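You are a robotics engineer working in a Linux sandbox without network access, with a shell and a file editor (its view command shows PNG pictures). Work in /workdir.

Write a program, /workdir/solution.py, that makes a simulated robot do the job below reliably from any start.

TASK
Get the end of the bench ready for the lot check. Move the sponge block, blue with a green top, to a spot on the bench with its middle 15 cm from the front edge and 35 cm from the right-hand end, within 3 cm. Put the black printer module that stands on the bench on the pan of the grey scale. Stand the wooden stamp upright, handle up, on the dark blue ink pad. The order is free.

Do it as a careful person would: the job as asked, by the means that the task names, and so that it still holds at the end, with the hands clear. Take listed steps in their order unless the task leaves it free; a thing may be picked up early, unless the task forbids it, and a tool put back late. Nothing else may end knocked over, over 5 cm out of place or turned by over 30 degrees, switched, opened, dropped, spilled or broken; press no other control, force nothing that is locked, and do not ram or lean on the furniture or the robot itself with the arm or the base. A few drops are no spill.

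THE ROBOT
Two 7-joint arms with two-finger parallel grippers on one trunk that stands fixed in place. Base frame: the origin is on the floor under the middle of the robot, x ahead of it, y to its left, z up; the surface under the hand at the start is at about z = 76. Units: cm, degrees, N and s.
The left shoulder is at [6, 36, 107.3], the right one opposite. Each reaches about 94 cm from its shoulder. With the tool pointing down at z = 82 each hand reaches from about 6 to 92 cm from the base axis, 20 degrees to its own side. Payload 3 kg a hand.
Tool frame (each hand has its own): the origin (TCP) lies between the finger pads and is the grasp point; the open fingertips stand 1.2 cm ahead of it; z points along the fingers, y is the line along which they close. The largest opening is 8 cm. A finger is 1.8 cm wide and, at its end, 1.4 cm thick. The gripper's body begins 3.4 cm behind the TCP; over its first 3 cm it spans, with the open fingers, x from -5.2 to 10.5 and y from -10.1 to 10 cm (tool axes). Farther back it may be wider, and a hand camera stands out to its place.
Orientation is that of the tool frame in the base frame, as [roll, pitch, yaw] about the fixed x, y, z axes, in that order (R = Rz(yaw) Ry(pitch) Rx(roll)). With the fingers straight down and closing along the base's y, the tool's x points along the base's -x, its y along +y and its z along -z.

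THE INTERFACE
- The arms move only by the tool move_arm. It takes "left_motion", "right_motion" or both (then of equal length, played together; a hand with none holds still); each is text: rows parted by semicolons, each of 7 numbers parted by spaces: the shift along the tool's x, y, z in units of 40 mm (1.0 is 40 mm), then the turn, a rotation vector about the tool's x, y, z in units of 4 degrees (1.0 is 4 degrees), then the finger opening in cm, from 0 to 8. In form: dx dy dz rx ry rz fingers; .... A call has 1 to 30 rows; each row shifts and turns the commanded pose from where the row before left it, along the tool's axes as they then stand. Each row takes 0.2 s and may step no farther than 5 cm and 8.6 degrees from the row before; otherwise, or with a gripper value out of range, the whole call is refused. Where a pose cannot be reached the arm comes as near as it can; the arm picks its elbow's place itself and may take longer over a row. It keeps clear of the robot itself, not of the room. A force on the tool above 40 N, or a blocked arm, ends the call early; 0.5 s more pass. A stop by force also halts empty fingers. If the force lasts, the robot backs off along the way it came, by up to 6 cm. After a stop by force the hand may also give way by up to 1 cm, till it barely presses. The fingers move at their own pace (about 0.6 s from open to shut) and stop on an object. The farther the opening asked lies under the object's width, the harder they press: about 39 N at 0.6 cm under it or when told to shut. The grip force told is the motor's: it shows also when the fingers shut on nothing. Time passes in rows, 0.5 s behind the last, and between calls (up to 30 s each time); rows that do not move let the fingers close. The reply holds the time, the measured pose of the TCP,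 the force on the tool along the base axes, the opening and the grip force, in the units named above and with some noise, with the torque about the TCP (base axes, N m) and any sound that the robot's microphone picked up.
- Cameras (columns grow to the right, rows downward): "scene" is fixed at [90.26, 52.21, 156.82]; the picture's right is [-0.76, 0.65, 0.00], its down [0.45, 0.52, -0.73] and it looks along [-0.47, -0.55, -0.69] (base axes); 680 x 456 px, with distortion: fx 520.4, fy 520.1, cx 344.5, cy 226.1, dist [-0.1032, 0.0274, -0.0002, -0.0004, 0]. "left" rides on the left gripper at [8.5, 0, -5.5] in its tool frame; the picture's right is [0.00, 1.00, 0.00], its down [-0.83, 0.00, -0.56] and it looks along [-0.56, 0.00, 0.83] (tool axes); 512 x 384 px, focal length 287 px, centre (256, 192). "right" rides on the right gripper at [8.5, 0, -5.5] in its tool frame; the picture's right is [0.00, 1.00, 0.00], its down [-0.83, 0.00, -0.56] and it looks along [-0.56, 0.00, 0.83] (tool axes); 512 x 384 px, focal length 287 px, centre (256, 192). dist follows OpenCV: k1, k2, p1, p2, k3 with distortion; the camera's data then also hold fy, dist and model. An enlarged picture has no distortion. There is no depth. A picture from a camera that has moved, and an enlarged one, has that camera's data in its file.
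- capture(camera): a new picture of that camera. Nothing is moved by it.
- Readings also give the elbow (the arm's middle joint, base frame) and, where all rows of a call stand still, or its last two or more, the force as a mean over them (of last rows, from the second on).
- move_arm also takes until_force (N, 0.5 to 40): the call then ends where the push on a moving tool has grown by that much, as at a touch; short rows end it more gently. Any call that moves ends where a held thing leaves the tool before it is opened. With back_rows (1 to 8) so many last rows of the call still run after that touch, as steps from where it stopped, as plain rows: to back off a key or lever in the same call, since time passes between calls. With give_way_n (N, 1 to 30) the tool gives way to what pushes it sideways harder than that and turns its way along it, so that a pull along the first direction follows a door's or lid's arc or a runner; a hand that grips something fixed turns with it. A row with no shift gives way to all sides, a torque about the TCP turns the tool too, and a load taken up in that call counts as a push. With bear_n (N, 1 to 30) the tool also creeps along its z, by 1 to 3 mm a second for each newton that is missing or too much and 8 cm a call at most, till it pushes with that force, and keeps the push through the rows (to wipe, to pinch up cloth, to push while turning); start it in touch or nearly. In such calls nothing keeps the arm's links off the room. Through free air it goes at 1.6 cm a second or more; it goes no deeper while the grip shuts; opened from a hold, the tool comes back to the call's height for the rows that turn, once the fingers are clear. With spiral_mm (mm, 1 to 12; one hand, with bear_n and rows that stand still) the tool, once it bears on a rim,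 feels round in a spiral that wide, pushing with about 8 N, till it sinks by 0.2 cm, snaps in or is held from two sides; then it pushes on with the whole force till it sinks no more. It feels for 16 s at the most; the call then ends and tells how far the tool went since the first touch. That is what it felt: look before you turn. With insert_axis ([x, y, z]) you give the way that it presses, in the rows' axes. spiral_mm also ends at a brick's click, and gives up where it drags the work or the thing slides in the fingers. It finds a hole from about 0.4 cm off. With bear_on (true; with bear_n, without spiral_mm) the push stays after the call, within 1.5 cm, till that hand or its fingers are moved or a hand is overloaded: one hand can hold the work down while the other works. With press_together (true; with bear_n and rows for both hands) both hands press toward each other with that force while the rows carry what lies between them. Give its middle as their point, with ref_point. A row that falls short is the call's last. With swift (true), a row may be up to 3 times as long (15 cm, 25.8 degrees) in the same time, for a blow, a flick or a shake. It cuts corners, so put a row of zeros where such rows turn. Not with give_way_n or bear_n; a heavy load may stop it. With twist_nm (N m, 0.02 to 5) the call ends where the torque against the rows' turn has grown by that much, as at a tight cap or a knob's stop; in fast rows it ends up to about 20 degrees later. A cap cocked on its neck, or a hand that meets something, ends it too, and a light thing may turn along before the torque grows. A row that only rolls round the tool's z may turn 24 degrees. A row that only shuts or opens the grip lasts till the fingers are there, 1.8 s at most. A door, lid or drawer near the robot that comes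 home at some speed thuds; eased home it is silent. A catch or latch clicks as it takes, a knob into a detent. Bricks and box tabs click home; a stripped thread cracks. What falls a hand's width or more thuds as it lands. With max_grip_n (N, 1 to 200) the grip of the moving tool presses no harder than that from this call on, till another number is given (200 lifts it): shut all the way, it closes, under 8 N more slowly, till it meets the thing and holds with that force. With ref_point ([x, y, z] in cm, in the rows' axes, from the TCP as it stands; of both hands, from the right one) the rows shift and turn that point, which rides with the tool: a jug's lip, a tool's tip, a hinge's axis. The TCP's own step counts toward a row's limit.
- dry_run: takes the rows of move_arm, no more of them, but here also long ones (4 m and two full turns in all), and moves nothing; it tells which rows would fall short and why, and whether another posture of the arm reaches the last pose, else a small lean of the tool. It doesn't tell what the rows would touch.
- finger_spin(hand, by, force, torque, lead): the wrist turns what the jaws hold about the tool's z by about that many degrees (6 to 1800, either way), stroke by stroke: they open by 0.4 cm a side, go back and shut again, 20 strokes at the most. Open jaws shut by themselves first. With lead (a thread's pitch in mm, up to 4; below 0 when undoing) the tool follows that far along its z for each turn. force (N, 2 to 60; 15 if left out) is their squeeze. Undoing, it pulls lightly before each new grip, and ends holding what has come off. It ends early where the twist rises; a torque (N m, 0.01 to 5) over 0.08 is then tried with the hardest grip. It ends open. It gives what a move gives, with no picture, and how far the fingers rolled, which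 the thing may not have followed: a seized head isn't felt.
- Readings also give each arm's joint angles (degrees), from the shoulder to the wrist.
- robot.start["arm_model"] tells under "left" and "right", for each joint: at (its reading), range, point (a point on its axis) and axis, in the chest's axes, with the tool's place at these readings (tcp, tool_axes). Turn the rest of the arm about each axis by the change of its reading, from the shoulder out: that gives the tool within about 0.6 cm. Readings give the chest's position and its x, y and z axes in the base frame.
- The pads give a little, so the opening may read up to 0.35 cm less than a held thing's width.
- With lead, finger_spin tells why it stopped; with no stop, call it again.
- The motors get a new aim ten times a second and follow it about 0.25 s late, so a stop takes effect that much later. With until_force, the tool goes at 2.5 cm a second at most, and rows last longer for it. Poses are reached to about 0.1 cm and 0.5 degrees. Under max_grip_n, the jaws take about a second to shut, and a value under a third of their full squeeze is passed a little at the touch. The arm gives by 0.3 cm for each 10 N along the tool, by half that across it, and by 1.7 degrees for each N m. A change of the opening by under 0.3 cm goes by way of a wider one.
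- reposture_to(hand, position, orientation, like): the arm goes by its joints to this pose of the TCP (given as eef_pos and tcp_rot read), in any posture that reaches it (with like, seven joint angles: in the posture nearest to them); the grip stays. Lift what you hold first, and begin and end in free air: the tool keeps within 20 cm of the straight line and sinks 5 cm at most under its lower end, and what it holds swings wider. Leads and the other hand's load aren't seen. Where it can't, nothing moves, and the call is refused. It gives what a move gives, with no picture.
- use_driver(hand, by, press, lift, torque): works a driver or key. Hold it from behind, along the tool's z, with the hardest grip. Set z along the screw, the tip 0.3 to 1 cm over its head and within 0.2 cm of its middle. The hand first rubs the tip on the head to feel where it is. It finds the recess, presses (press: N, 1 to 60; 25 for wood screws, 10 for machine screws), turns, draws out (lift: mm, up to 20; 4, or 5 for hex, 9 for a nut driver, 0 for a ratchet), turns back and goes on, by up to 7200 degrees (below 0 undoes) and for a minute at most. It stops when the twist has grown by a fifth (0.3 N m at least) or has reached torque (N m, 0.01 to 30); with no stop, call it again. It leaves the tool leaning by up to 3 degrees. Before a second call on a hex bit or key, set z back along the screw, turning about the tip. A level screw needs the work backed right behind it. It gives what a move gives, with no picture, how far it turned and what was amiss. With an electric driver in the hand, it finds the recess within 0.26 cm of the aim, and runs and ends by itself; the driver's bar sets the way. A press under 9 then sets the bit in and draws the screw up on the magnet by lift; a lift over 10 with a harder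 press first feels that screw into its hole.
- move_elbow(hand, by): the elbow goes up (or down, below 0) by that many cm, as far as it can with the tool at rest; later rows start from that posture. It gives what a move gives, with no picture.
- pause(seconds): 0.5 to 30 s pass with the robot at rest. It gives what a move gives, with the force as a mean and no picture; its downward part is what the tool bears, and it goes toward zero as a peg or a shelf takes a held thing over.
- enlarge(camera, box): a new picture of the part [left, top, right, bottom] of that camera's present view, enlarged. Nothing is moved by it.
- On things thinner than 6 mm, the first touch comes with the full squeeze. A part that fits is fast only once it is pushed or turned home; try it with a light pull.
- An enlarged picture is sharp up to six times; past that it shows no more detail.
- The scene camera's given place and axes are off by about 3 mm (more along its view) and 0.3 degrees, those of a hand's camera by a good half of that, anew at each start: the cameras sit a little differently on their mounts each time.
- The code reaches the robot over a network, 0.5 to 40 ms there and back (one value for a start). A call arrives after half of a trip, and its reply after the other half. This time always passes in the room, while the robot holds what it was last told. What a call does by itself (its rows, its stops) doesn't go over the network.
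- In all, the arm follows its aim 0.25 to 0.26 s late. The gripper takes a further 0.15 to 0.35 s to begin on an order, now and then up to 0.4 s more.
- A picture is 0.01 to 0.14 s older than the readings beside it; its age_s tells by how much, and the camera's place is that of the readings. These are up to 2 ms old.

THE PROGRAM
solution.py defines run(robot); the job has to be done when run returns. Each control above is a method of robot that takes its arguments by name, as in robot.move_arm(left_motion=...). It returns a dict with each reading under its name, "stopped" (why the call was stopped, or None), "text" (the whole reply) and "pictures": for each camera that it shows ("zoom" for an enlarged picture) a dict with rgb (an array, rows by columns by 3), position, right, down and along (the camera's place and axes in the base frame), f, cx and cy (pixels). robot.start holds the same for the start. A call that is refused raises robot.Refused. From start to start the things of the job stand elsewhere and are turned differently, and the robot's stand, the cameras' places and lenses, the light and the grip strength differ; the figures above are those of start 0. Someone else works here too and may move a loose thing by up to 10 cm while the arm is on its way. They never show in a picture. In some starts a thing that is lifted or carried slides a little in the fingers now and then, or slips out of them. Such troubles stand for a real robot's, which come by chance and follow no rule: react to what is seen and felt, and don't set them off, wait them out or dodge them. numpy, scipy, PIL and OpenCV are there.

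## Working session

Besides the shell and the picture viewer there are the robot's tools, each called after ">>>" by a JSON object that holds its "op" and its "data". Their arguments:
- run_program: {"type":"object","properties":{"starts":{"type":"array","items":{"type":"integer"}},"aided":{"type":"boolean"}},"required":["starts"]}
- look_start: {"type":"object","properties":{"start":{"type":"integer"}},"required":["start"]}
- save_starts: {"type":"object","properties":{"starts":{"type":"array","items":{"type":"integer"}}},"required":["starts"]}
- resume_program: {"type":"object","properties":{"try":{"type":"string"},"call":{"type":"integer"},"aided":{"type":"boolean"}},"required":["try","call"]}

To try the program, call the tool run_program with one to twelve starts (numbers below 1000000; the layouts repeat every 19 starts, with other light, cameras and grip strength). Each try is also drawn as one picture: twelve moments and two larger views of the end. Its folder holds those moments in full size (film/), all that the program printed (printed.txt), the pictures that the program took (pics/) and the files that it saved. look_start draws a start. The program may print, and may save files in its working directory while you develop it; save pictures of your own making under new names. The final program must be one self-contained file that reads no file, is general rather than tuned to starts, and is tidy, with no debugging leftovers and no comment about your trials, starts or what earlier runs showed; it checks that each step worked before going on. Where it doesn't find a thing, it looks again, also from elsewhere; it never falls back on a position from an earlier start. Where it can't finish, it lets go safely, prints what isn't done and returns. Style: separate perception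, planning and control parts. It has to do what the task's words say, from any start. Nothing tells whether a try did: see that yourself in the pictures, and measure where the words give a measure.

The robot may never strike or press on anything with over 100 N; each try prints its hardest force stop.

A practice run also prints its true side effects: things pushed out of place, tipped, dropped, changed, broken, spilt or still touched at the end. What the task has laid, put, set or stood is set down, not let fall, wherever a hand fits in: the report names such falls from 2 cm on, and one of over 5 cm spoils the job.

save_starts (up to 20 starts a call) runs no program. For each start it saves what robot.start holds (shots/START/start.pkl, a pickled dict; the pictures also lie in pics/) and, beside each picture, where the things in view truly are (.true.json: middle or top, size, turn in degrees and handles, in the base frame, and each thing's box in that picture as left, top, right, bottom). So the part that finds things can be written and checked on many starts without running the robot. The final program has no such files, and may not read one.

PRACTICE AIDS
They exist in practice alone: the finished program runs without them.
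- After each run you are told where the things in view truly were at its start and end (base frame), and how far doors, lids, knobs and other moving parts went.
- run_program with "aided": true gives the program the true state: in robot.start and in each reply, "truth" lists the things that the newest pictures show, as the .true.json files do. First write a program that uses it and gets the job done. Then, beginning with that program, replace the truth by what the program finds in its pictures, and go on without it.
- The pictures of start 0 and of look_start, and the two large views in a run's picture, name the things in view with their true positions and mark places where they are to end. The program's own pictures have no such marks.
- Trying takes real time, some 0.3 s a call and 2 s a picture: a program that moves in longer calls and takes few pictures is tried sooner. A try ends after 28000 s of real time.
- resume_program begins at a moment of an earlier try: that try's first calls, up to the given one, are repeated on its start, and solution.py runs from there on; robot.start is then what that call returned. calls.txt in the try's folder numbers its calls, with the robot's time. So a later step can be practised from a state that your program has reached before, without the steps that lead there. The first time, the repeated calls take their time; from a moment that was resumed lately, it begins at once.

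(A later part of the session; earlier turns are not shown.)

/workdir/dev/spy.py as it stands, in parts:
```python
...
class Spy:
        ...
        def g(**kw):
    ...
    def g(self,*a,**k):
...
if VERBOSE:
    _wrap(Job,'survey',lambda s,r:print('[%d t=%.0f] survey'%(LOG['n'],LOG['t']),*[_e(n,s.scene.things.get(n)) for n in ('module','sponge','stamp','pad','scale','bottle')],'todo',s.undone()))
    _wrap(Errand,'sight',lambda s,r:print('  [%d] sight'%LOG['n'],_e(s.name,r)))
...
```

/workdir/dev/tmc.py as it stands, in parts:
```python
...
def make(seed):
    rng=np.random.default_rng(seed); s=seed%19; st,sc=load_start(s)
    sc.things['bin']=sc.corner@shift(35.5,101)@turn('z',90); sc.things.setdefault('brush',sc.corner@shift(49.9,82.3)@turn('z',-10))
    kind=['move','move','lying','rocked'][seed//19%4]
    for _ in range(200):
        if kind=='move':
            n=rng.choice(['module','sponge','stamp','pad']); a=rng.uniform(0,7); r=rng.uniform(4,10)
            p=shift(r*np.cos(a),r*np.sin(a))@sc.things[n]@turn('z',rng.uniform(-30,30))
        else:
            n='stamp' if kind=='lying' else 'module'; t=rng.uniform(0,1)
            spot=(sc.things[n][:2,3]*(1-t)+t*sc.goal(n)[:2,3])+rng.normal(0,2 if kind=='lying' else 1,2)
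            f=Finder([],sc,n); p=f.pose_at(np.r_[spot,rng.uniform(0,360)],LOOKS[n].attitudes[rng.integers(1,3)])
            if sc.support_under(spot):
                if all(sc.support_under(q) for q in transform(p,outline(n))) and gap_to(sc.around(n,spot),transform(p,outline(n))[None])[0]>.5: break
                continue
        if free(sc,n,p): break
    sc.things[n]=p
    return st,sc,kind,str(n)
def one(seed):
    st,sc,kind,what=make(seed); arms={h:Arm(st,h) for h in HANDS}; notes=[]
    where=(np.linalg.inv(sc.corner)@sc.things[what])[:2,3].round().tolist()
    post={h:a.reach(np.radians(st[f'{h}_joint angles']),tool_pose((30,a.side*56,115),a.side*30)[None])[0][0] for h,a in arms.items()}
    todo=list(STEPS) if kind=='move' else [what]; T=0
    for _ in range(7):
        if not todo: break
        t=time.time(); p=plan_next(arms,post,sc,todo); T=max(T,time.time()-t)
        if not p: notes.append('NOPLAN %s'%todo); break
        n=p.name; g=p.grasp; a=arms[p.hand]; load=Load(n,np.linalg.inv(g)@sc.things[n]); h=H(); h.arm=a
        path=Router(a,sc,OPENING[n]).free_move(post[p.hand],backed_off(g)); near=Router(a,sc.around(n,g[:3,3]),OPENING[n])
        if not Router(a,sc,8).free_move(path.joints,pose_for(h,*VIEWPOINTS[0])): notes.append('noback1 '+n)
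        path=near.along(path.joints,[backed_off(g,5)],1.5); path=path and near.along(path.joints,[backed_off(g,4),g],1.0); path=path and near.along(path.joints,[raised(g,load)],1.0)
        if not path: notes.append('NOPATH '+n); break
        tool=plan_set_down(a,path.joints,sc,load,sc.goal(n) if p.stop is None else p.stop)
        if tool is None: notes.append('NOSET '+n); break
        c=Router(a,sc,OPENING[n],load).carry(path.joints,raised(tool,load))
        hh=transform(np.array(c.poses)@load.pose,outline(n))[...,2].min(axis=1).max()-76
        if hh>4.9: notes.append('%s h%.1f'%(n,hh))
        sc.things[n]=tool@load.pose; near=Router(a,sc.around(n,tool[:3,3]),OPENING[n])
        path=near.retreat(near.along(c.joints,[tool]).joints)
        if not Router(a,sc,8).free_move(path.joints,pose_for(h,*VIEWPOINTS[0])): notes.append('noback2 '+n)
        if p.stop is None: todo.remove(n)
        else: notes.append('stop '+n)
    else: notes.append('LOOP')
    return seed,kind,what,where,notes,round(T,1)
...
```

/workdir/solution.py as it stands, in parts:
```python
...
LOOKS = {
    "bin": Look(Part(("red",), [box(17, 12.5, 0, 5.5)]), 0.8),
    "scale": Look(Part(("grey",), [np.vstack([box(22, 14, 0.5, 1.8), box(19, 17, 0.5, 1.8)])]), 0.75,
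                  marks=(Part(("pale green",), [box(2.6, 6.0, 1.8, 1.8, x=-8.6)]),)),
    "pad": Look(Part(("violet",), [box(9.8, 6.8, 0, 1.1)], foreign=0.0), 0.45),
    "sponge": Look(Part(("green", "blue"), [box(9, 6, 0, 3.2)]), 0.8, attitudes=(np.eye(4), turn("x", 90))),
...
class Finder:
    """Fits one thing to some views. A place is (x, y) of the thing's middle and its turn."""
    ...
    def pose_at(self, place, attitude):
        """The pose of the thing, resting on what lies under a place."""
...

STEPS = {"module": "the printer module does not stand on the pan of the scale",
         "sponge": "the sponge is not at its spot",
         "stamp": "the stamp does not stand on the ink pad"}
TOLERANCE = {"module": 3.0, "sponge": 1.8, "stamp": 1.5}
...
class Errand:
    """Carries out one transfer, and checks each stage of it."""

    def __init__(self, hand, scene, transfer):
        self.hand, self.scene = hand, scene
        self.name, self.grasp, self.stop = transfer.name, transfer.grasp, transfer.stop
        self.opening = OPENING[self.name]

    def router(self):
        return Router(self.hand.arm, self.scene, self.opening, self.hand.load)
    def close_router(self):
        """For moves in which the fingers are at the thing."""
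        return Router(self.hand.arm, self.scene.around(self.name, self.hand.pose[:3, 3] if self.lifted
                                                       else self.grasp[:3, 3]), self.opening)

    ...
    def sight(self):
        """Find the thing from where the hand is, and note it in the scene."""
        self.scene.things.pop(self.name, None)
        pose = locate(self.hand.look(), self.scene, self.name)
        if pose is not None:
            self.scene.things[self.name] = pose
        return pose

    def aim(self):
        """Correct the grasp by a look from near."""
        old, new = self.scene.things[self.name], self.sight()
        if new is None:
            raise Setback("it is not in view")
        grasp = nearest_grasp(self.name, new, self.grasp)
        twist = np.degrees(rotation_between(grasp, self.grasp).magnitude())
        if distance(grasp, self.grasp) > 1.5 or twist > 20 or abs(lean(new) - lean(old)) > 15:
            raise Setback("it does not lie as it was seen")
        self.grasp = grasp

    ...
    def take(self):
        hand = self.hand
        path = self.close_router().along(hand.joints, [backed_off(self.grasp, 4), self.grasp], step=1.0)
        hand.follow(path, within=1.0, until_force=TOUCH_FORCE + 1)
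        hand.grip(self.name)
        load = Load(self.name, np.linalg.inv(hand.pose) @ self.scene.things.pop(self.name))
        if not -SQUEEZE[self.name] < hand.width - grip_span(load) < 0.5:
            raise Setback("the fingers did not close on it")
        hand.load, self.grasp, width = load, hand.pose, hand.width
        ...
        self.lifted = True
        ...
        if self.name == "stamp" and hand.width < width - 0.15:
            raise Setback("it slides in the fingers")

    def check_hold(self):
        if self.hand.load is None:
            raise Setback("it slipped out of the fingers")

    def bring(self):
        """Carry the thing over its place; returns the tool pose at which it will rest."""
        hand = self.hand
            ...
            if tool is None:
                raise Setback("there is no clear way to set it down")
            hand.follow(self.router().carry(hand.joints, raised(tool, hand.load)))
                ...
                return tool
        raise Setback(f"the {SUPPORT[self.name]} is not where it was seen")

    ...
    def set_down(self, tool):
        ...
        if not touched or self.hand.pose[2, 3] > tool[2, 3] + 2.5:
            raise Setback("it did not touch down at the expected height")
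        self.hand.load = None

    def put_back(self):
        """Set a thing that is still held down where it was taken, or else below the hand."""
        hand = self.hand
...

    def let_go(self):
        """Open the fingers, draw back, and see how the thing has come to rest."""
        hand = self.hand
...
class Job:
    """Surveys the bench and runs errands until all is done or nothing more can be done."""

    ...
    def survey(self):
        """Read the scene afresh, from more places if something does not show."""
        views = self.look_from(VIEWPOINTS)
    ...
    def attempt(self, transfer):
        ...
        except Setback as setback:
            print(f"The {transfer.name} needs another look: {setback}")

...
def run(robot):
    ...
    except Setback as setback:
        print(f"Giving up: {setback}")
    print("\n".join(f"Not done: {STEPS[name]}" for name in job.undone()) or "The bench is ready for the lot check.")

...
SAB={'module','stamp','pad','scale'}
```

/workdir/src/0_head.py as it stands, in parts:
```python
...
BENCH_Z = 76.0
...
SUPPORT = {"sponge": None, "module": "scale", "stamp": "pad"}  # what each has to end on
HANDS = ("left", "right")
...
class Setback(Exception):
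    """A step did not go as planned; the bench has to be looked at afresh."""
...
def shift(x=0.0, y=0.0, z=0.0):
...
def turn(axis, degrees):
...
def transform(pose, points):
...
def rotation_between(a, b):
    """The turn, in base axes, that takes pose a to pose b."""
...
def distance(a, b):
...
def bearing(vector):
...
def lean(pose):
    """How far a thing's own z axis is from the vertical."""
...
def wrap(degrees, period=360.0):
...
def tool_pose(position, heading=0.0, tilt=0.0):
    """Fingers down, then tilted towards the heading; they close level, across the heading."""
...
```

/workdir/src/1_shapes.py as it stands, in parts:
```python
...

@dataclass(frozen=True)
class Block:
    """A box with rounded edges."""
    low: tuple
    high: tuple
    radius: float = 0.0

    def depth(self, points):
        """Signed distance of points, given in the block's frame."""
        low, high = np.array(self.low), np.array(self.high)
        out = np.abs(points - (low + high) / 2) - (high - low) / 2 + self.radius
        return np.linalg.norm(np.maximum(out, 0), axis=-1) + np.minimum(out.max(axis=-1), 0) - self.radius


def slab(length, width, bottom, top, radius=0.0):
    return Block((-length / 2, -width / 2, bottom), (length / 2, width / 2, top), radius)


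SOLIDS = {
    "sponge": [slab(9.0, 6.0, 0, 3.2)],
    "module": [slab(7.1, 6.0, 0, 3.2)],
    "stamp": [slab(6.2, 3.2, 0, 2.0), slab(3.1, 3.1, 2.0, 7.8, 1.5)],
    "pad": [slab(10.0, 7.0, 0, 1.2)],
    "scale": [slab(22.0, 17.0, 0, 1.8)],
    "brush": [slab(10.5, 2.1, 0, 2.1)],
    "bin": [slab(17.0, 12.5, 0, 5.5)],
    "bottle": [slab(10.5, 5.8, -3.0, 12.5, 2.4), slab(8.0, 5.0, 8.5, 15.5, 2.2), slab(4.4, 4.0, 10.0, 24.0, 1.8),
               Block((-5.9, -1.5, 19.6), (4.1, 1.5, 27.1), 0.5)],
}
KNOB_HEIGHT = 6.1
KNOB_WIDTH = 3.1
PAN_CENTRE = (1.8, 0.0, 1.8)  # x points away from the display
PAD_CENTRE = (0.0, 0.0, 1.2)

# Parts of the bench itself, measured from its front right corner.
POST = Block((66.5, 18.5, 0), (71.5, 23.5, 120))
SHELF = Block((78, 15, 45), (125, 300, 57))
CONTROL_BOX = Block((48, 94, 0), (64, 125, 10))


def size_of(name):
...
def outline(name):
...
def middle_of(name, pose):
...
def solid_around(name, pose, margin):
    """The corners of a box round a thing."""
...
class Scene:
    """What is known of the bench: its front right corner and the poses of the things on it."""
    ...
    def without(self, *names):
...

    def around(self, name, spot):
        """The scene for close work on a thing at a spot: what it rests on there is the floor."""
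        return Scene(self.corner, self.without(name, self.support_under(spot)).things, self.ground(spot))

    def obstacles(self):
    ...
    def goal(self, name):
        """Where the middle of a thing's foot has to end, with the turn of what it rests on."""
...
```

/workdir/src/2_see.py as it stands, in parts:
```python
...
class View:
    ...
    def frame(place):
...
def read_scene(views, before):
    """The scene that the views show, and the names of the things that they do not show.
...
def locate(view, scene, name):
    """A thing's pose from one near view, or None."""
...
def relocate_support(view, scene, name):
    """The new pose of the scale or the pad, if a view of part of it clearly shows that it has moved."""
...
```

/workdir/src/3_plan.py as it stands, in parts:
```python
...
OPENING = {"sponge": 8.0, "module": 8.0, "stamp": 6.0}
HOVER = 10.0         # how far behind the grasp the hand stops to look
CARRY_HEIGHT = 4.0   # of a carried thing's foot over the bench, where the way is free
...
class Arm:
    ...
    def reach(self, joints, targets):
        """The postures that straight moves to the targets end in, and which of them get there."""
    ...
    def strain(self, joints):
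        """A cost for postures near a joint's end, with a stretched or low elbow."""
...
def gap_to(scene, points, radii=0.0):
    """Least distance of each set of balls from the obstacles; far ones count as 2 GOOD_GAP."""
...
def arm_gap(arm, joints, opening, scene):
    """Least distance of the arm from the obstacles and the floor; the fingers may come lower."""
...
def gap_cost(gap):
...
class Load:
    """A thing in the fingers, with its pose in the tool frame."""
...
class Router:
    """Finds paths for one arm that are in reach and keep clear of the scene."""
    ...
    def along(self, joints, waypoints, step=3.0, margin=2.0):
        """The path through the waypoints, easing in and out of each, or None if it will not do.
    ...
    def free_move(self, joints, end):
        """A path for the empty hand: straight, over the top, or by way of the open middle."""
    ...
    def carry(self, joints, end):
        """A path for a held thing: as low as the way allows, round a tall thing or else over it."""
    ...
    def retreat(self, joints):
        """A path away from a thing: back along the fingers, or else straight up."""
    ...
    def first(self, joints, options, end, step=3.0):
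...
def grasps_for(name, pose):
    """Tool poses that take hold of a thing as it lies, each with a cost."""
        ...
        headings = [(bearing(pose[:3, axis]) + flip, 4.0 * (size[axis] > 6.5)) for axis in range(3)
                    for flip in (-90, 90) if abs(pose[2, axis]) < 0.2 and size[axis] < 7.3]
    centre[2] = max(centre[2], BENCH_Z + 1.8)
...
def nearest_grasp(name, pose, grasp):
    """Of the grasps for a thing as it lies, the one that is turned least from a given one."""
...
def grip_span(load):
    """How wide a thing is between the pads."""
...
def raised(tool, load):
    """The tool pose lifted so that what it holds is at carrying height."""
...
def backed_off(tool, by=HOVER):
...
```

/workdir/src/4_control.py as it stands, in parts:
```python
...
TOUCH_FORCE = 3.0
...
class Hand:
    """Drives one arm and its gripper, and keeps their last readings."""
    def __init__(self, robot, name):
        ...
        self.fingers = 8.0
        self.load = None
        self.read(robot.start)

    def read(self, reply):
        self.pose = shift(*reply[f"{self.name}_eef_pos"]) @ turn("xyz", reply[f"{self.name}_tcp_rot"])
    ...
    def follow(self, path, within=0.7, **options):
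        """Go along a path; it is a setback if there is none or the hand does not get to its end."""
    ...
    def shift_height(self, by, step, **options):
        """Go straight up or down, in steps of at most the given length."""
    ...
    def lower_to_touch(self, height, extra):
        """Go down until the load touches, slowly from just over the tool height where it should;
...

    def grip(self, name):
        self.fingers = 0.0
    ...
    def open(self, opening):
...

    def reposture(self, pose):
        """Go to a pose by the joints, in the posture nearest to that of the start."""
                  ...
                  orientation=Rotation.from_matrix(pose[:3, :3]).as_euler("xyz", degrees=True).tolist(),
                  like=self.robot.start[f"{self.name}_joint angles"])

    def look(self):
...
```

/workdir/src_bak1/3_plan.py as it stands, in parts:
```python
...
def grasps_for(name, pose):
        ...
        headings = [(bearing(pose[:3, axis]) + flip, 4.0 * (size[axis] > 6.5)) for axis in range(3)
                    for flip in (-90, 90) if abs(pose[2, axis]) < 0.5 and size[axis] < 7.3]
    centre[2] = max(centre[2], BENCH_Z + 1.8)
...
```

```bash
cd /workdir; python - <<'EOF'
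def sub(path, old, new):
    s=open(path).read(); assert old in s,(path,old); open(path,'w').write(s.replace(old,new,1))
P='src/3_plan.py'
sub(P,'abs(pose[2, axis]) < 0.2','abs(pose[2, axis]) < 0.5')
s=open(P).read(); i=s.index('@dataclass\nclass Transfer')
s=s[:i]+'''@dataclass
class Transfer:
    """One hand takes a thing at a tool pose and sets it down at its goal, or else in the pose
    of a stop on the way there."""
    hand: str
    name: str
    grasp: np.ndarray
    stop: np.ndarray = None


def spun(name, pose, degrees):
    """A thing's pose, turned about the vertical through its middle."""
    middle = middle_of(name, pose)
    return shift(*middle) @ turn("z", degrees) @ shift(*-middle) @ pose


def rests_for(scene, name, stop):
    """The poses in which a thing may be set down, each with a cost; the stamp should lie along its pad."""
    if stop is None:
        yaws = np.arange(0, 360, 15)
        poses = np.array([scene.goal(name) @ turn("z", yaw) for yaw in yaws])
        costs = (name == "stamp") * (wrap(yaws, 180) / 45) ** 2
    else:
        turns = np.array(list(product((0, -20, 20), (0, 180))))
        poses = np.array([spun(name, stop, yaw) @ turn("z", flip) for yaw, flip in turns])
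        costs = np.abs(turns[:, 0]) / 10
    return poses, costs + gap_cost(gap_to(scene.around(name, poses[0]), transform(poses, outline(name))))


def rank_set_downs(arm, scene, name, postures, grips, stop):
    """The rests and their costs [grip, rest], for grips given as the thing's pose in the tool frame."""
    rests, rest_costs = rests_for(scene, name, stop)
    tools = (rests[None] @ np.linalg.inv(grips)[:, None]).reshape(-1, 4, 4)
    starts = np.repeat(postures, len(rests), axis=0)
    joints, reached = arm.reach(starts, tools)
    costs = np.full(len(tools), np.inf)
    if reached.any():
        joints, starts = joints[reached], starts[reached]
        gap = arm_gap(arm, joints, OPENING[name], scene.around(name, rests[0]))
        costs[reached] = gap_cost(gap) + arm.strain(joints) + 0.3 * np.abs(joints - starts)[:, 4:].sum(axis=1)
    return rests, costs.reshape(len(grips), len(rests)) + rest_costs


def set_down_works(arm, scene, joints, load, rest):
    """Can the held thing be carried to its rest, lowered there and left?"""
    tool, opening = rest @ np.linalg.inv(load.pose), OPENING[load.name]
    near = Router(arm, scene.around(load.name, rest), opening)
    path = Router(arm, scene, opening, load).carry(joints, raised(tool, load))
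    path = path and near.along(path.joints, [tool])
    return path and near.retreat(path.joints)


def transfer_works(arm, scene, joints, name, grasp, rest):
    """Run the whole transfer through the arm's model."""
    opening, load = OPENING[name], Load(name, np.linalg.inv(grasp) @ scene.things[name])
    near = Router(arm, scene.around(name, scene.things[name]), opening)
    path = Router(arm, scene, opening).free_move(joints, backed_off(grasp))
    path = path and near.along(path.joints, [grasp])
    path = path and near.along(path.joints, [raised(grasp, load)])
    return path and set_down_works(arm, scene, path.joints, load, rest)


def plan_transfer(arms, postures, scene, name, stop=None):
    """The best way for one hand to bring a thing to its goal or to a stop, or None."""
    pose = scene.things[name]
    grasps, grasp_costs = grasps_for(name, pose)
    options = []
    for hand, arm in arms.items():
        joints, reached = arm.reach(postures[hand], grasps)
        costs = grasp_costs + arm.strain(joints) + 0.1 * np.abs(joints - postures[hand])[:, 4:].sum(axis=1)
        costs += gap_cost(arm_gap(arm, joints, OPENING[name], scene.around(name, pose)))
        best = [i for i in np.argsort(costs) if reached[i] and np.isfinite(costs[i])]
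        best = best[:30] + best[30::6]
        if best:
            rests, more = rank_set_downs(arm, scene, name, joints[best], np.linalg.inv(grasps[best]) @ pose, stop)
            options += [(costs[i] + row[j], hand, grasps[i], rests[j]) for i, row in zip(best, more)
                        for j in np.argsort(row)[:2] if np.isfinite(row[j])]
    for _, hand, grasp, rest in sorted(options, key=first_item)[:24]:
        if transfer_works(arms[hand], scene, postures[hand], name, grasp, rest):
            return Transfer(hand, name, grasp, stop)
    return None


def plan_set_down(arm, joints, scene, load, stop):
    """The tool pose that best sets a held thing down at its goal or at a stop, or None."""
    rests, (costs,) = rank_set_downs(arm, scene, load.name, joints[None], load.pose[None], stop)
    for j in np.argsort(costs)[:6]:
        if np.isfinite(costs[j]) and set_down_works(arm, scene, joints, load, rests[j]):
            return rests[j] @ np.linalg.inv(load.pose)
    return None


def free_spots(scene, near):
    """Free spots on the bench that both hands reach, the roomiest and nearest first."""
    spots = np.array([(x, y, BENCH_Z) for x in range(42, 71, 4) for y in range(-20, 21, 4)], float)
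    room = np.minimum(transform(np.linalg.inv(scene.corner), spots)[:, :2].min(axis=1), 14.0)
    for pose, block in scene.obstacles():
        room = np.minimum(room, block.depth((spots - pose[:3, 3]) @ pose[:3, :3]))
    chosen = []
    for i in np.argsort(0.1 * np.linalg.norm(spots - near, axis=1) - room):
        if room[i] > 7 and all(np.linalg.norm(spots[i] - spot) > 10 for spot in chosen):
            chosen.append(spots[i])
    return chosen[:3]


def stops_for(scene, name):
    """Poses on free spots in which a thing can wait: upright, or else turned round as it lies."""
    pose = scene.things[name]
    middle = middle_of(name, pose)
    attitudes = [np.eye(4), turn("z", 90)]
    if lean(pose) > 15:
        as_it_lies = shift(-middle[0], -middle[1], -scene.ground(middle)) @ pose
        attitudes += [turn("z", yaw - bearing(pose[:3, 2])) @ as_it_lies for yaw in (90, 270, 135, 225)]
    return [shift(*spot) @ attitude for spot in free_spots(scene.without(name), middle) for attitude in attitudes]


def plan_next(arms, postures, scene, names):
    """A transfer of the first of some things that can go straight to its goal, or else of one
    that can get there by way of a stop; None if there is neither."""
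    for name in names:
        if transfer := plan_transfer(arms, postures, scene, name):
            return transfer
    for name in names:
        for stop in stops_for(scene, name):
            transfer = plan_transfer(arms, postures, scene, name, stop)
            if transfer and plan_transfer(arms, postures, Scene(scene.corner, {**scene.things, name: stop}), name):
                return transfer
    return None
'''
open(P,'w').write(s)
sub('src/1_shapes.py','''    def around(self, name, spot):
        """The scene for close work on a thing at a spot: what it rests on there is the floor."""
''','''    def around(self, name, pose):
        """The scene for close work on a thing in some pose: what it rests on there is the floor."""
        spot = middle_of(name, pose)
''')
EOF
cat > src/5_job.py <<'EOF'


# ======================================================================================
# The job
# ======================================================================================

STEPS = {"module": "the printer module does not stand on the pan of the scale",
         "sponge": "the sponge is not at its spot",
         "stamp": "the stamp does not stand on the ink pad"}
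TOLERANCE = {"module": 3.0, "sponge": 1.8, "stamp": 1.5}
SQUEEZE = {"module": 0.9, "sponge": 3.5, "stamp": 0.4}  # how far the opening may lie under a held thing's size
TRIES_PER_THING = 8
FRUITLESS_ROUNDS = 3
SAFE_Z = 115.0

# Poses of the left hand as (position, heading, tilt); those of the right hand are their mirror images.
VIEWPOINTS = [((56, 22, 118), 0, 0), ((44, 22, 122), 0, -30)]
MORE_VIEWPOINTS = [((56, 0, 116), 15, -8), ((42, 44, 120), -15, -25)]
PARKING = (30, 56, SAFE_Z), 30, 0


def pose_for(hand, position, heading, tilt):
    side = hand.arm.side
    return tool_pose(np.multiply(position, (1, side, 1)), side * heading, tilt)


class Errand:
    """Carries out one transfer, and checks each stage of it."""

    def __init__(self, hand, scene, transfer):
        self.hand, self.scene = hand, scene
        self.name, self.grasp, self.stop = transfer.name, transfer.grasp, transfer.stop
        self.opening = OPENING[self.name]
        self.rest = scene.things[self.name]  # where the thing rests or last rested

    def router(self):
        return Router(self.hand.arm, self.scene, self.opening, self.hand.load)

    def close_router(self):
        """For moves in which the fingers are at the thing."""
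        return Router(self.hand.arm, self.scene.around(self.name, self.rest), self.opening)

    def run(self):
        self.approach()
        try:
            self.take()
            self.set_down(self.bring())
        finally:
            self.let_go()

    def sight(self):
        """Find the thing from where the hand is, and note it in the scene."""
        self.scene.things.pop(self.name, None)
        pose = locate(self.hand.look(), self.scene, self.name)
        if pose is not None:
            self.scene.things[self.name] = pose
        return pose

    def aim(self):
        """Correct the grasp by a look from near."""
        pose = self.sight()
        if pose is None:
            raise Setback("it is not in view")
        grasp = nearest_grasp(self.name, pose, self.grasp)
        twist = np.degrees(rotation_between(grasp, self.grasp).magnitude())
        if distance(grasp, self.grasp) > 1.5 or twist > 20 or abs(lean(pose) - lean(self.rest)) > 20:
            raise Setback("it does not lie as it was seen")
        self.grasp, self.rest = grasp, pose

    def approach(self):
        hand = self.hand
        hand.fingers = self.opening
        hand.follow(self.router().free_move(hand.joints, backed_off(self.grasp)))
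        self.aim()
        hand.follow(self.close_router().along(hand.joints, [backed_off(self.grasp, HOVER / 2)], step=1.5))
        self.aim()

    def take(self):
        hand = self.hand
        path = self.close_router().along(hand.joints, [backed_off(self.grasp, 4), self.grasp], step=1.0)
        hand.follow(path, within=1.0, until_force=TOUCH_FORCE + 1)
        hand.grip(self.name)
        load = Load(self.name, np.linalg.inv(hand.pose) @ self.rest)
        if not -SQUEEZE[self.name] < hand.width - grip_span(load) < 0.5:
            raise Setback("the fingers did not close on it")
        hand.load, self.grasp, width = load, hand.pose, hand.width
        hand.follow(self.close_router().along(hand.joints, [raised(hand.pose, load)], step=1.0))
        self.check_hold()
        if self.name == "stamp" and hand.width < width - 0.15:
            raise Setback("it slides in the fingers")

    def check_hold(self):
        if self.hand.load is None:
            raise Setback("it slipped out of the fingers")

    def bring(self):
        """Carry the thing over its place; returns the tool pose at which it will rest."""
        hand = self.hand
        for _ in range(3):
            tool = plan_set_down(hand.arm, hand.joints, self.scene, hand.load, self.stop)
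            if tool is None:
                raise Setback("there is no clear way to set it down")
            hand.follow(self.router().carry(hand.joints, raised(tool, hand.load)))
            self.check_hold()
            if self.stop is not None or not self.support_has_moved():
                return tool
        raise Setback(f"the {SUPPORT[self.name]} is not where it was seen")

    def support_has_moved(self):
        """Look past the held thing at what it is to rest on, and correct the scene if need be."""
        support, hand = SUPPORT[self.name], self.hand
        if support is None:
            return False
        view = hand.look()
        if self.name == "module":
            view = view.without([solid_around(self.name, hand.pose @ hand.load.pose, 0.3)])
        pose = relocate_support(view, self.scene, support)
        if pose is not None:
            self.scene.things[support] = pose
        return pose is not None

    def set_down(self, tool):
        hand, rest = self.hand, tool @ self.hand.load.pose
        if not hand.lower_to_touch(tool[2, 3], extra=0.8) or hand.pose[2, 3] > tool[2, 3] + 2.5:
            raise Setback("it did not touch down at the expected height")
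        hand.load, self.rest = None, rest

    def put_back(self):
        """Set a thing that is still held down where it was taken, or else below the hand."""
        hand, load = self.hand, self.hand.load
        with suppress(Setback):
            if hand.load_height() < CARRY_HEIGHT - 1:
                hand.shift_height(CARRY_HEIGHT - hand.load_height(), 1.0)
            self.check_hold()
            hand.follow(self.router().carry(hand.joints, raised(self.grasp, load)))
        if hand.load:
            ground = self.scene.ground(hand.pose[:3, 3]) - BENCH_Z
            hand.lower_to_touch(hand.pose[2, 3] - hand.load_height() + ground, extra=2.5)

    def let_go(self):
        """Open the fingers, draw back, and see how the thing has come to rest."""
        hand = self.hand
        if hand.load:
            self.put_back()
        hand.open(self.opening)
        path = self.close_router().retreat(hand.joints)
        if path:
            hand.follow(path)
        else:
            hand.shift_height(HOVER, 1.0, until_force=3 * TOUCH_FORCE)
        self.sight()


class Job:
    """Surveys the bench and runs errands until all is done or nothing more can be done."""

    def __init__(self, robot):
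        self.hands = [Hand(robot, name) for name in HANDS]  # the one that worked last comes first
        self.scene = Scene()
        self.tries = dict.fromkeys(STEPS, 0)

    def rise(self, hand):
        if hand.pose[2, 3] < SAFE_Z - 1:
            hand.shift_height(SAFE_Z - hand.pose[2, 3], 3.0, until_force=3 * TOUCH_FORCE)

    def go(self, hand, place):
        """Move an empty hand; if no path is found, start afresh from the parking place."""
        hand.fingers = 8.0
        router, pose = Router(hand.arm, self.scene, hand.fingers), pose_for(hand, *place)
        path = router.free_move(hand.joints, pose)
        if path is None:
            self.rise(hand)
            hand.reposture(pose_for(hand, *PARKING))
            path = router.free_move(hand.joints, pose)
        hand.follow(path)

    def park(self, hand):
        self.go(hand, PARKING)
        if hand.has_drifted():
            with suppress(Setback):
                hand.reposture(hand.pose)

    def look_from(self, viewpoints):
        views = []
        for hand in self.hands:
            for viewpoint in viewpoints:
                with suppress(Setback):
                    self.go(hand, viewpoint)
                    views.append(hand.look())
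            self.park(hand)
        return views

    def survey(self):
        """Read the scene afresh, from more places if something does not show."""
        views = self.look_from(VIEWPOINTS)
        scene, unseen = read_scene(views, self.scene)
        if unseen - {"bin", "brush"}:
            scene, _ = read_scene(views + self.look_from(MORE_VIEWPOINTS), self.scene)
        self.scene = scene

    def is_known(self, name):
        return all(thing in self.scene.things for thing in (name, SUPPORT[name]) if thing)

    def is_done(self, name):
        if not self.is_known(name):
            return False
        pose = self.scene.things[name]
        miss = (pose - self.scene.goal(name))[:3, 3]
        return lean(pose) < 10 and np.linalg.norm(miss[:2]) < TOLERANCE[name] and abs(miss[2]) < 0.5

    def undone(self):
        return [name for name in STEPS if not self.is_done(name)]

    def next_transfer(self):
        names = [name for name in self.undone() if self.is_known(name) and self.tries[name] < TRIES_PER_THING]
        names.sort(key=lambda name: self.tries[name] >= TRIES_PER_THING / 2)
        return plan_next({hand.name: hand.arm for hand in self.hands},
                         {hand.name: hand.joints for hand in self.hands}, self.scene, names)

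    def attempt(self, transfer):
        self.tries[transfer.name] += 1
        self.hands.sort(key=lambda hand: hand.name != transfer.hand)
        try:
            Errand(self.hands[0], self.scene, transfer).run()
        except Setback as setback:
            print(f"The {transfer.name} needs another look: {setback}")

    def run(self):
        for hand in self.hands:
            self.rise(hand)
        self.park(self.hands[-1])
        fruitless = 0
        while fruitless < FRUITLESS_ROUNDS:
            self.survey()
            if not self.undone():
                return
            transfer = self.next_transfer()
            if transfer:
                self.attempt(transfer)
            else:
                fruitless += 1


def run(robot):
    job = Job(robot)
    try:
        job.run()
    except Setback as setback:
        print(f"Giving up: {setback}")
    print("\n".join(f"Not done: {STEPS[name]}" for name in job.undone()) or "The bench is ready for the lot check.")
EOF
python - <<'EOF'
def sub(path, old, new):
    s=open(path).read(); assert old in s,(path,old); open(path,'w').write(s.replace(old,new,1))
C='/workdir/src/4_control.py'
sub(C,'''        self.load = None
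        self.read(robot.start)
''','''        self.load = None
        self.read(robot.start)
        self.first_joints = self.joints
''')
sub(C,'''    def grip(self, name):''','''    def load_height(self):
        """Of the held thing's lowest point over the bench."""
        return transform(self.pose @ self.load.pose, outline(self.load.name))[:, 2].min() - BENCH_Z

    def grip(self, name):''')
sub(C,'''    def reposture(self, pose):''','''    def has_drifted(self):
        """Has the upper arm rolled far from its posture at the start?"""
        return np.degrees(np.abs(self.joints - self.first_joints)[[0, 2]]).max() > 80

    def reposture(self, pose):''')
sub(C,'like=self.robot.start[f"{self.name}_joint angles"])','like=np.degrees(self.first_joints).tolist())')
M='/workdir/dev/tmc.py'
sub(M,"sc.around(n,spot)","sc.around(n,p)")
sub(M,"sc.around(n,g[:3,3])","sc.around(n,sc.things[n])")
sub(M,"sc.around(n,tool[:3,3])","sc.around(n,sc.things[n])")
sub(M,"sc.goal(n) if p.stop is None else p.stop","p.stop")
sub(M,"if hh>4.9","if hh>8.5")
EOF
time OMP_NUM_THREADS=1 python dev/tmc.py - 168 173 38 39 44 115 118 119 120 121 124 127 129 193 194 195 203 204 207 60 151 217 222 5
python - <<'EOF'
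import pickle,numpy as np
for s in range(19):
    st=pickle.load(open(f'/workdir/shots/{s}/start.pkl','rb')); print(s,np.round(st['left_joint angles']),np.round(st['right_joint angles']),np.round(st['left_eef_pos']),np.round(st['right_eef_pos']))
EOF
```

```text
16 168 move sponge [54.0, 67.0] ["NOPLAN ['sponge']"] 1.0
2 173 move pad [22.0, 35.0] ["NOPLAN ['sponge']"] 2.2
0 38 lying stamp [57.0, 35.0] ['stop stamp'] 1.9
1 39 lying stamp [48.0, 30.0] ["NOPLAN ['stamp']"] 1.0
6 44 lying stamp [48.0, 32.0] ['stop stamp'] 0.9
1 115 lying stamp [51.0, 33.0] ['stop stamp'] 0.7
4 118 lying stamp [64.0, 50.0] ["NOPLAN ['stamp']"] 1.0
5 119 lying stamp [63.0, 43.0] ['stop stamp'] 0.9
6 120 lying stamp [35.0, 36.0] ['stop stamp'] 1.2
7 121 lying stamp [62.0, 26.0] ["NOPLAN ['stamp']"] 0.9
10 124 lying stamp [54.0, 30.0] ["NOPLAN ['stamp']"] 1.1
13 127 lying stamp [52.0, 33.0] ['stop stamp'] 1.3
15 129 lying stamp [39.0, 35.0] ['stop stamp'] 3.7
3 193 lying stamp [58.0, 41.0] ["NOPLAN ['stamp']"] 3.2
4 194 lying stamp [55.0, 42.0] ['stop stamp'] 2.8
5 195 lying stamp [62.0, 39.0] ["NOPLAN ['stamp']"] 1.1
13 203 lying stamp [55.0, 35.0] ['stop stamp'] 1.2
14 204 lying stamp [39.0, 41.0] ['stop stamp', 'noback2 stamp'] 10.5
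17 207 lying stamp [28.0, 30.0] ["NOPLAN ['stamp']"] 1.0
3 60 rocked module [35.0, 39.0] ['stop module'] 0.9
18 151 rocked module [33.0, 40.0] ['stop module'] 1.0
8 217 rocked module [40.0, 64.0] ['stop module'] 0.9
13 222 rocked module [30.0, 53.0] ['stop module'] 0.9
5 5 move stamp [64.0, 38.0] ["NOPLAN ['stamp']"] 4.7
24 cases
0 [ 27.  -7.   6. 128.   1.  59.  33.] [  5.   2.   0. 122.   0.  56.   6.] [ 48.   8. 106.] [ 60. -31. 103.]
1 [ 14.  18.   6. 102.  -2.  60.  21.] [  4.  -1.   1. 134.   0.  46.   5.] [ 66.  15. 102.] [ 56. -32.  98.]
2 [ 10.  -3.   8. 139.   1.  44.  18.] [ 10.  17.   5. 108.  -2.  55.  15.] [52. 21. 97.] [ 66. -21.  99.]
3 [  6. -17.   7. 140.   2.  57.  11.] [ 14.   2.   5. 132.  -0.  46.  19.] [ 49.  26. 105.] [ 55. -19.  97.]
4 [ 11.   0.   4. 119.  -0.  60.  16.] [  8. -18.   8. 139.   3.  59.  15.] [ 59.  21. 106.] [ 48. -23. 106.]
5 [ 10. -15.   9. 135.   3.  60.  17.] [  5.   6.   3. 124.  -0.  50.   8.] [ 50.  21. 107.] [ 60. -28.  99.]
6 [-46. -18.   0. 146.   0.  52. -46.] [  8.  10.   5. 121.  -1.  49.  13.] [ 35.  66. 102.] [ 61. -24.  97.]
7 [  8. -16.   9. 139.   3.  58.  15.] [ 14. -10.   6. 145.   1.  45.  19.] [ 49.  23. 106.] [ 48. -21.  98.]
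8 [  9.  -1.   6. 132.   0.  49.  15.] [ 13.   6.   5. 111.  -1.  62.  19.] [55. 23. 99.] [ 61. -18. 107.]
9 [  2.  -3.  -0. 125.   0.  58.   1.] [17. 26.  5. 96. -2. 59. 22.] [ 59.  35. 105.] [ 69. -12.  99.]
10 [  6.   9.   2. 115.  -0.  56.   8.] [  9. -17.   8. 139.   3.  58.  16.] [ 64.  28. 102.] [ 48. -22. 106.]
11 [  6.  -6.   5. 132.   1.  54.  11.] [  6.  -3.   5. 123.   0.  60.  11.] [ 54.  26. 103.] [ 58. -26. 107.]
12 [  3.  -0.   0. 121.   0.  60.   3.] [  6.   8.   5. 112.  -1.  60.  11.] [ 60.  33. 106.] [ 64. -25. 104.]
13 [  2.  -5.   3. 133.   0.  52.   5.] [  5.   3.   4. 130.  -0.  47.   9.] [ 55.  31. 102.] [ 58. -28.  98.]
14 [  4.  -5.   4. 139.   0.  45.   8.] [ 13.  -4.   5. 122.   0.  62.  18.] [53. 29. 98.] [ 56. -19. 108.]
15 [  4.   5.   3. 128.  -0.  48.   7.] [ 19.  -9.   5. 138.   1.  51.  24.] [59. 29. 98.] [ 49. -16. 101.]
16 [ 11.   9.   5. 106.  -1.  64.  16.] [  7.   8.   5. 114.  -1.  58.  12.] [ 64.  20. 107.] [ 63. -24. 103.]
17 [  6. -12.   4. 140.   1.  52.  10.] [ 17.  -9.   5. 131.   1.  58.  22.] [ 51.  28. 102.] [ 51. -17. 106.]
18 [  8.  -6.   6. 139.   1.  47.  14.] [ 21.  -4.   5. 127.   0.  56.  25.] [52. 24. 99.] [ 53. -14. 104.]
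real	0m35.907s
user	1m8.567s
sys	0m0.279s
```

```bash
cd /workdir; python - <<'EOF'
def sub(path, old, new):
    s=open(path).read(); assert old in s,(path,old); open(path,'w').write(s.replace(old,new,1))
sub('/workdir/src/4_control.py','np.degrees(np.abs(self.joints - self.first_joints)[[0, 2]]).max() > 80','np.degrees(abs(self.joints[2] - self.first_joints[2])) > 75')
EOF
cat > dev/sab2.py <<'EOF'


# ---- development only: lay things down badly first, to practise the recovery ----
_done=set()
_next=Job.next_transfer
def _sab(self):
    st=self.hands[0].robot.start; rng=np.random.default_rng(int(st['pictures']['scene']['f']*77))
    arms={h.name:h.arm for h in self.hands}; post={h.name:h.joints for h in self.hands}
    for n in SAB:
        if n in _done or not self.is_known(n): continue
        _done.add(n)
        for spot in free_spots(self.scene.without(n),np.array([62,0,76.]))*6:
            k=rng.choice(SAB[n]); yaw=rng.uniform(0,360)
            stop=Finder([],self.scene,n).pose_at(np.r_[spot[:2],yaw],LOOKS[n].attitudes[k])
            t=plan_transfer(arms,post,self.scene,n,stop)
            if t: print('SABOTAGE',n,k,spot[:2],round(bearing(stop[:3,2]))); return t
    return _next(self)
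Job.next_transfer=_sab
EOF
(cat src/[0-9]_*.py dev/spy.py dev/sab2.py; echo "SAB={'module':[1,1,2]}; del STEPS['sponge'],STEPS['stamp']") | sed "s/('module','sponge','stamp','pad','scale','bottle')/list(STEPS)/" > solution.py; python -c "import solution"
```

```text
(no output)
```

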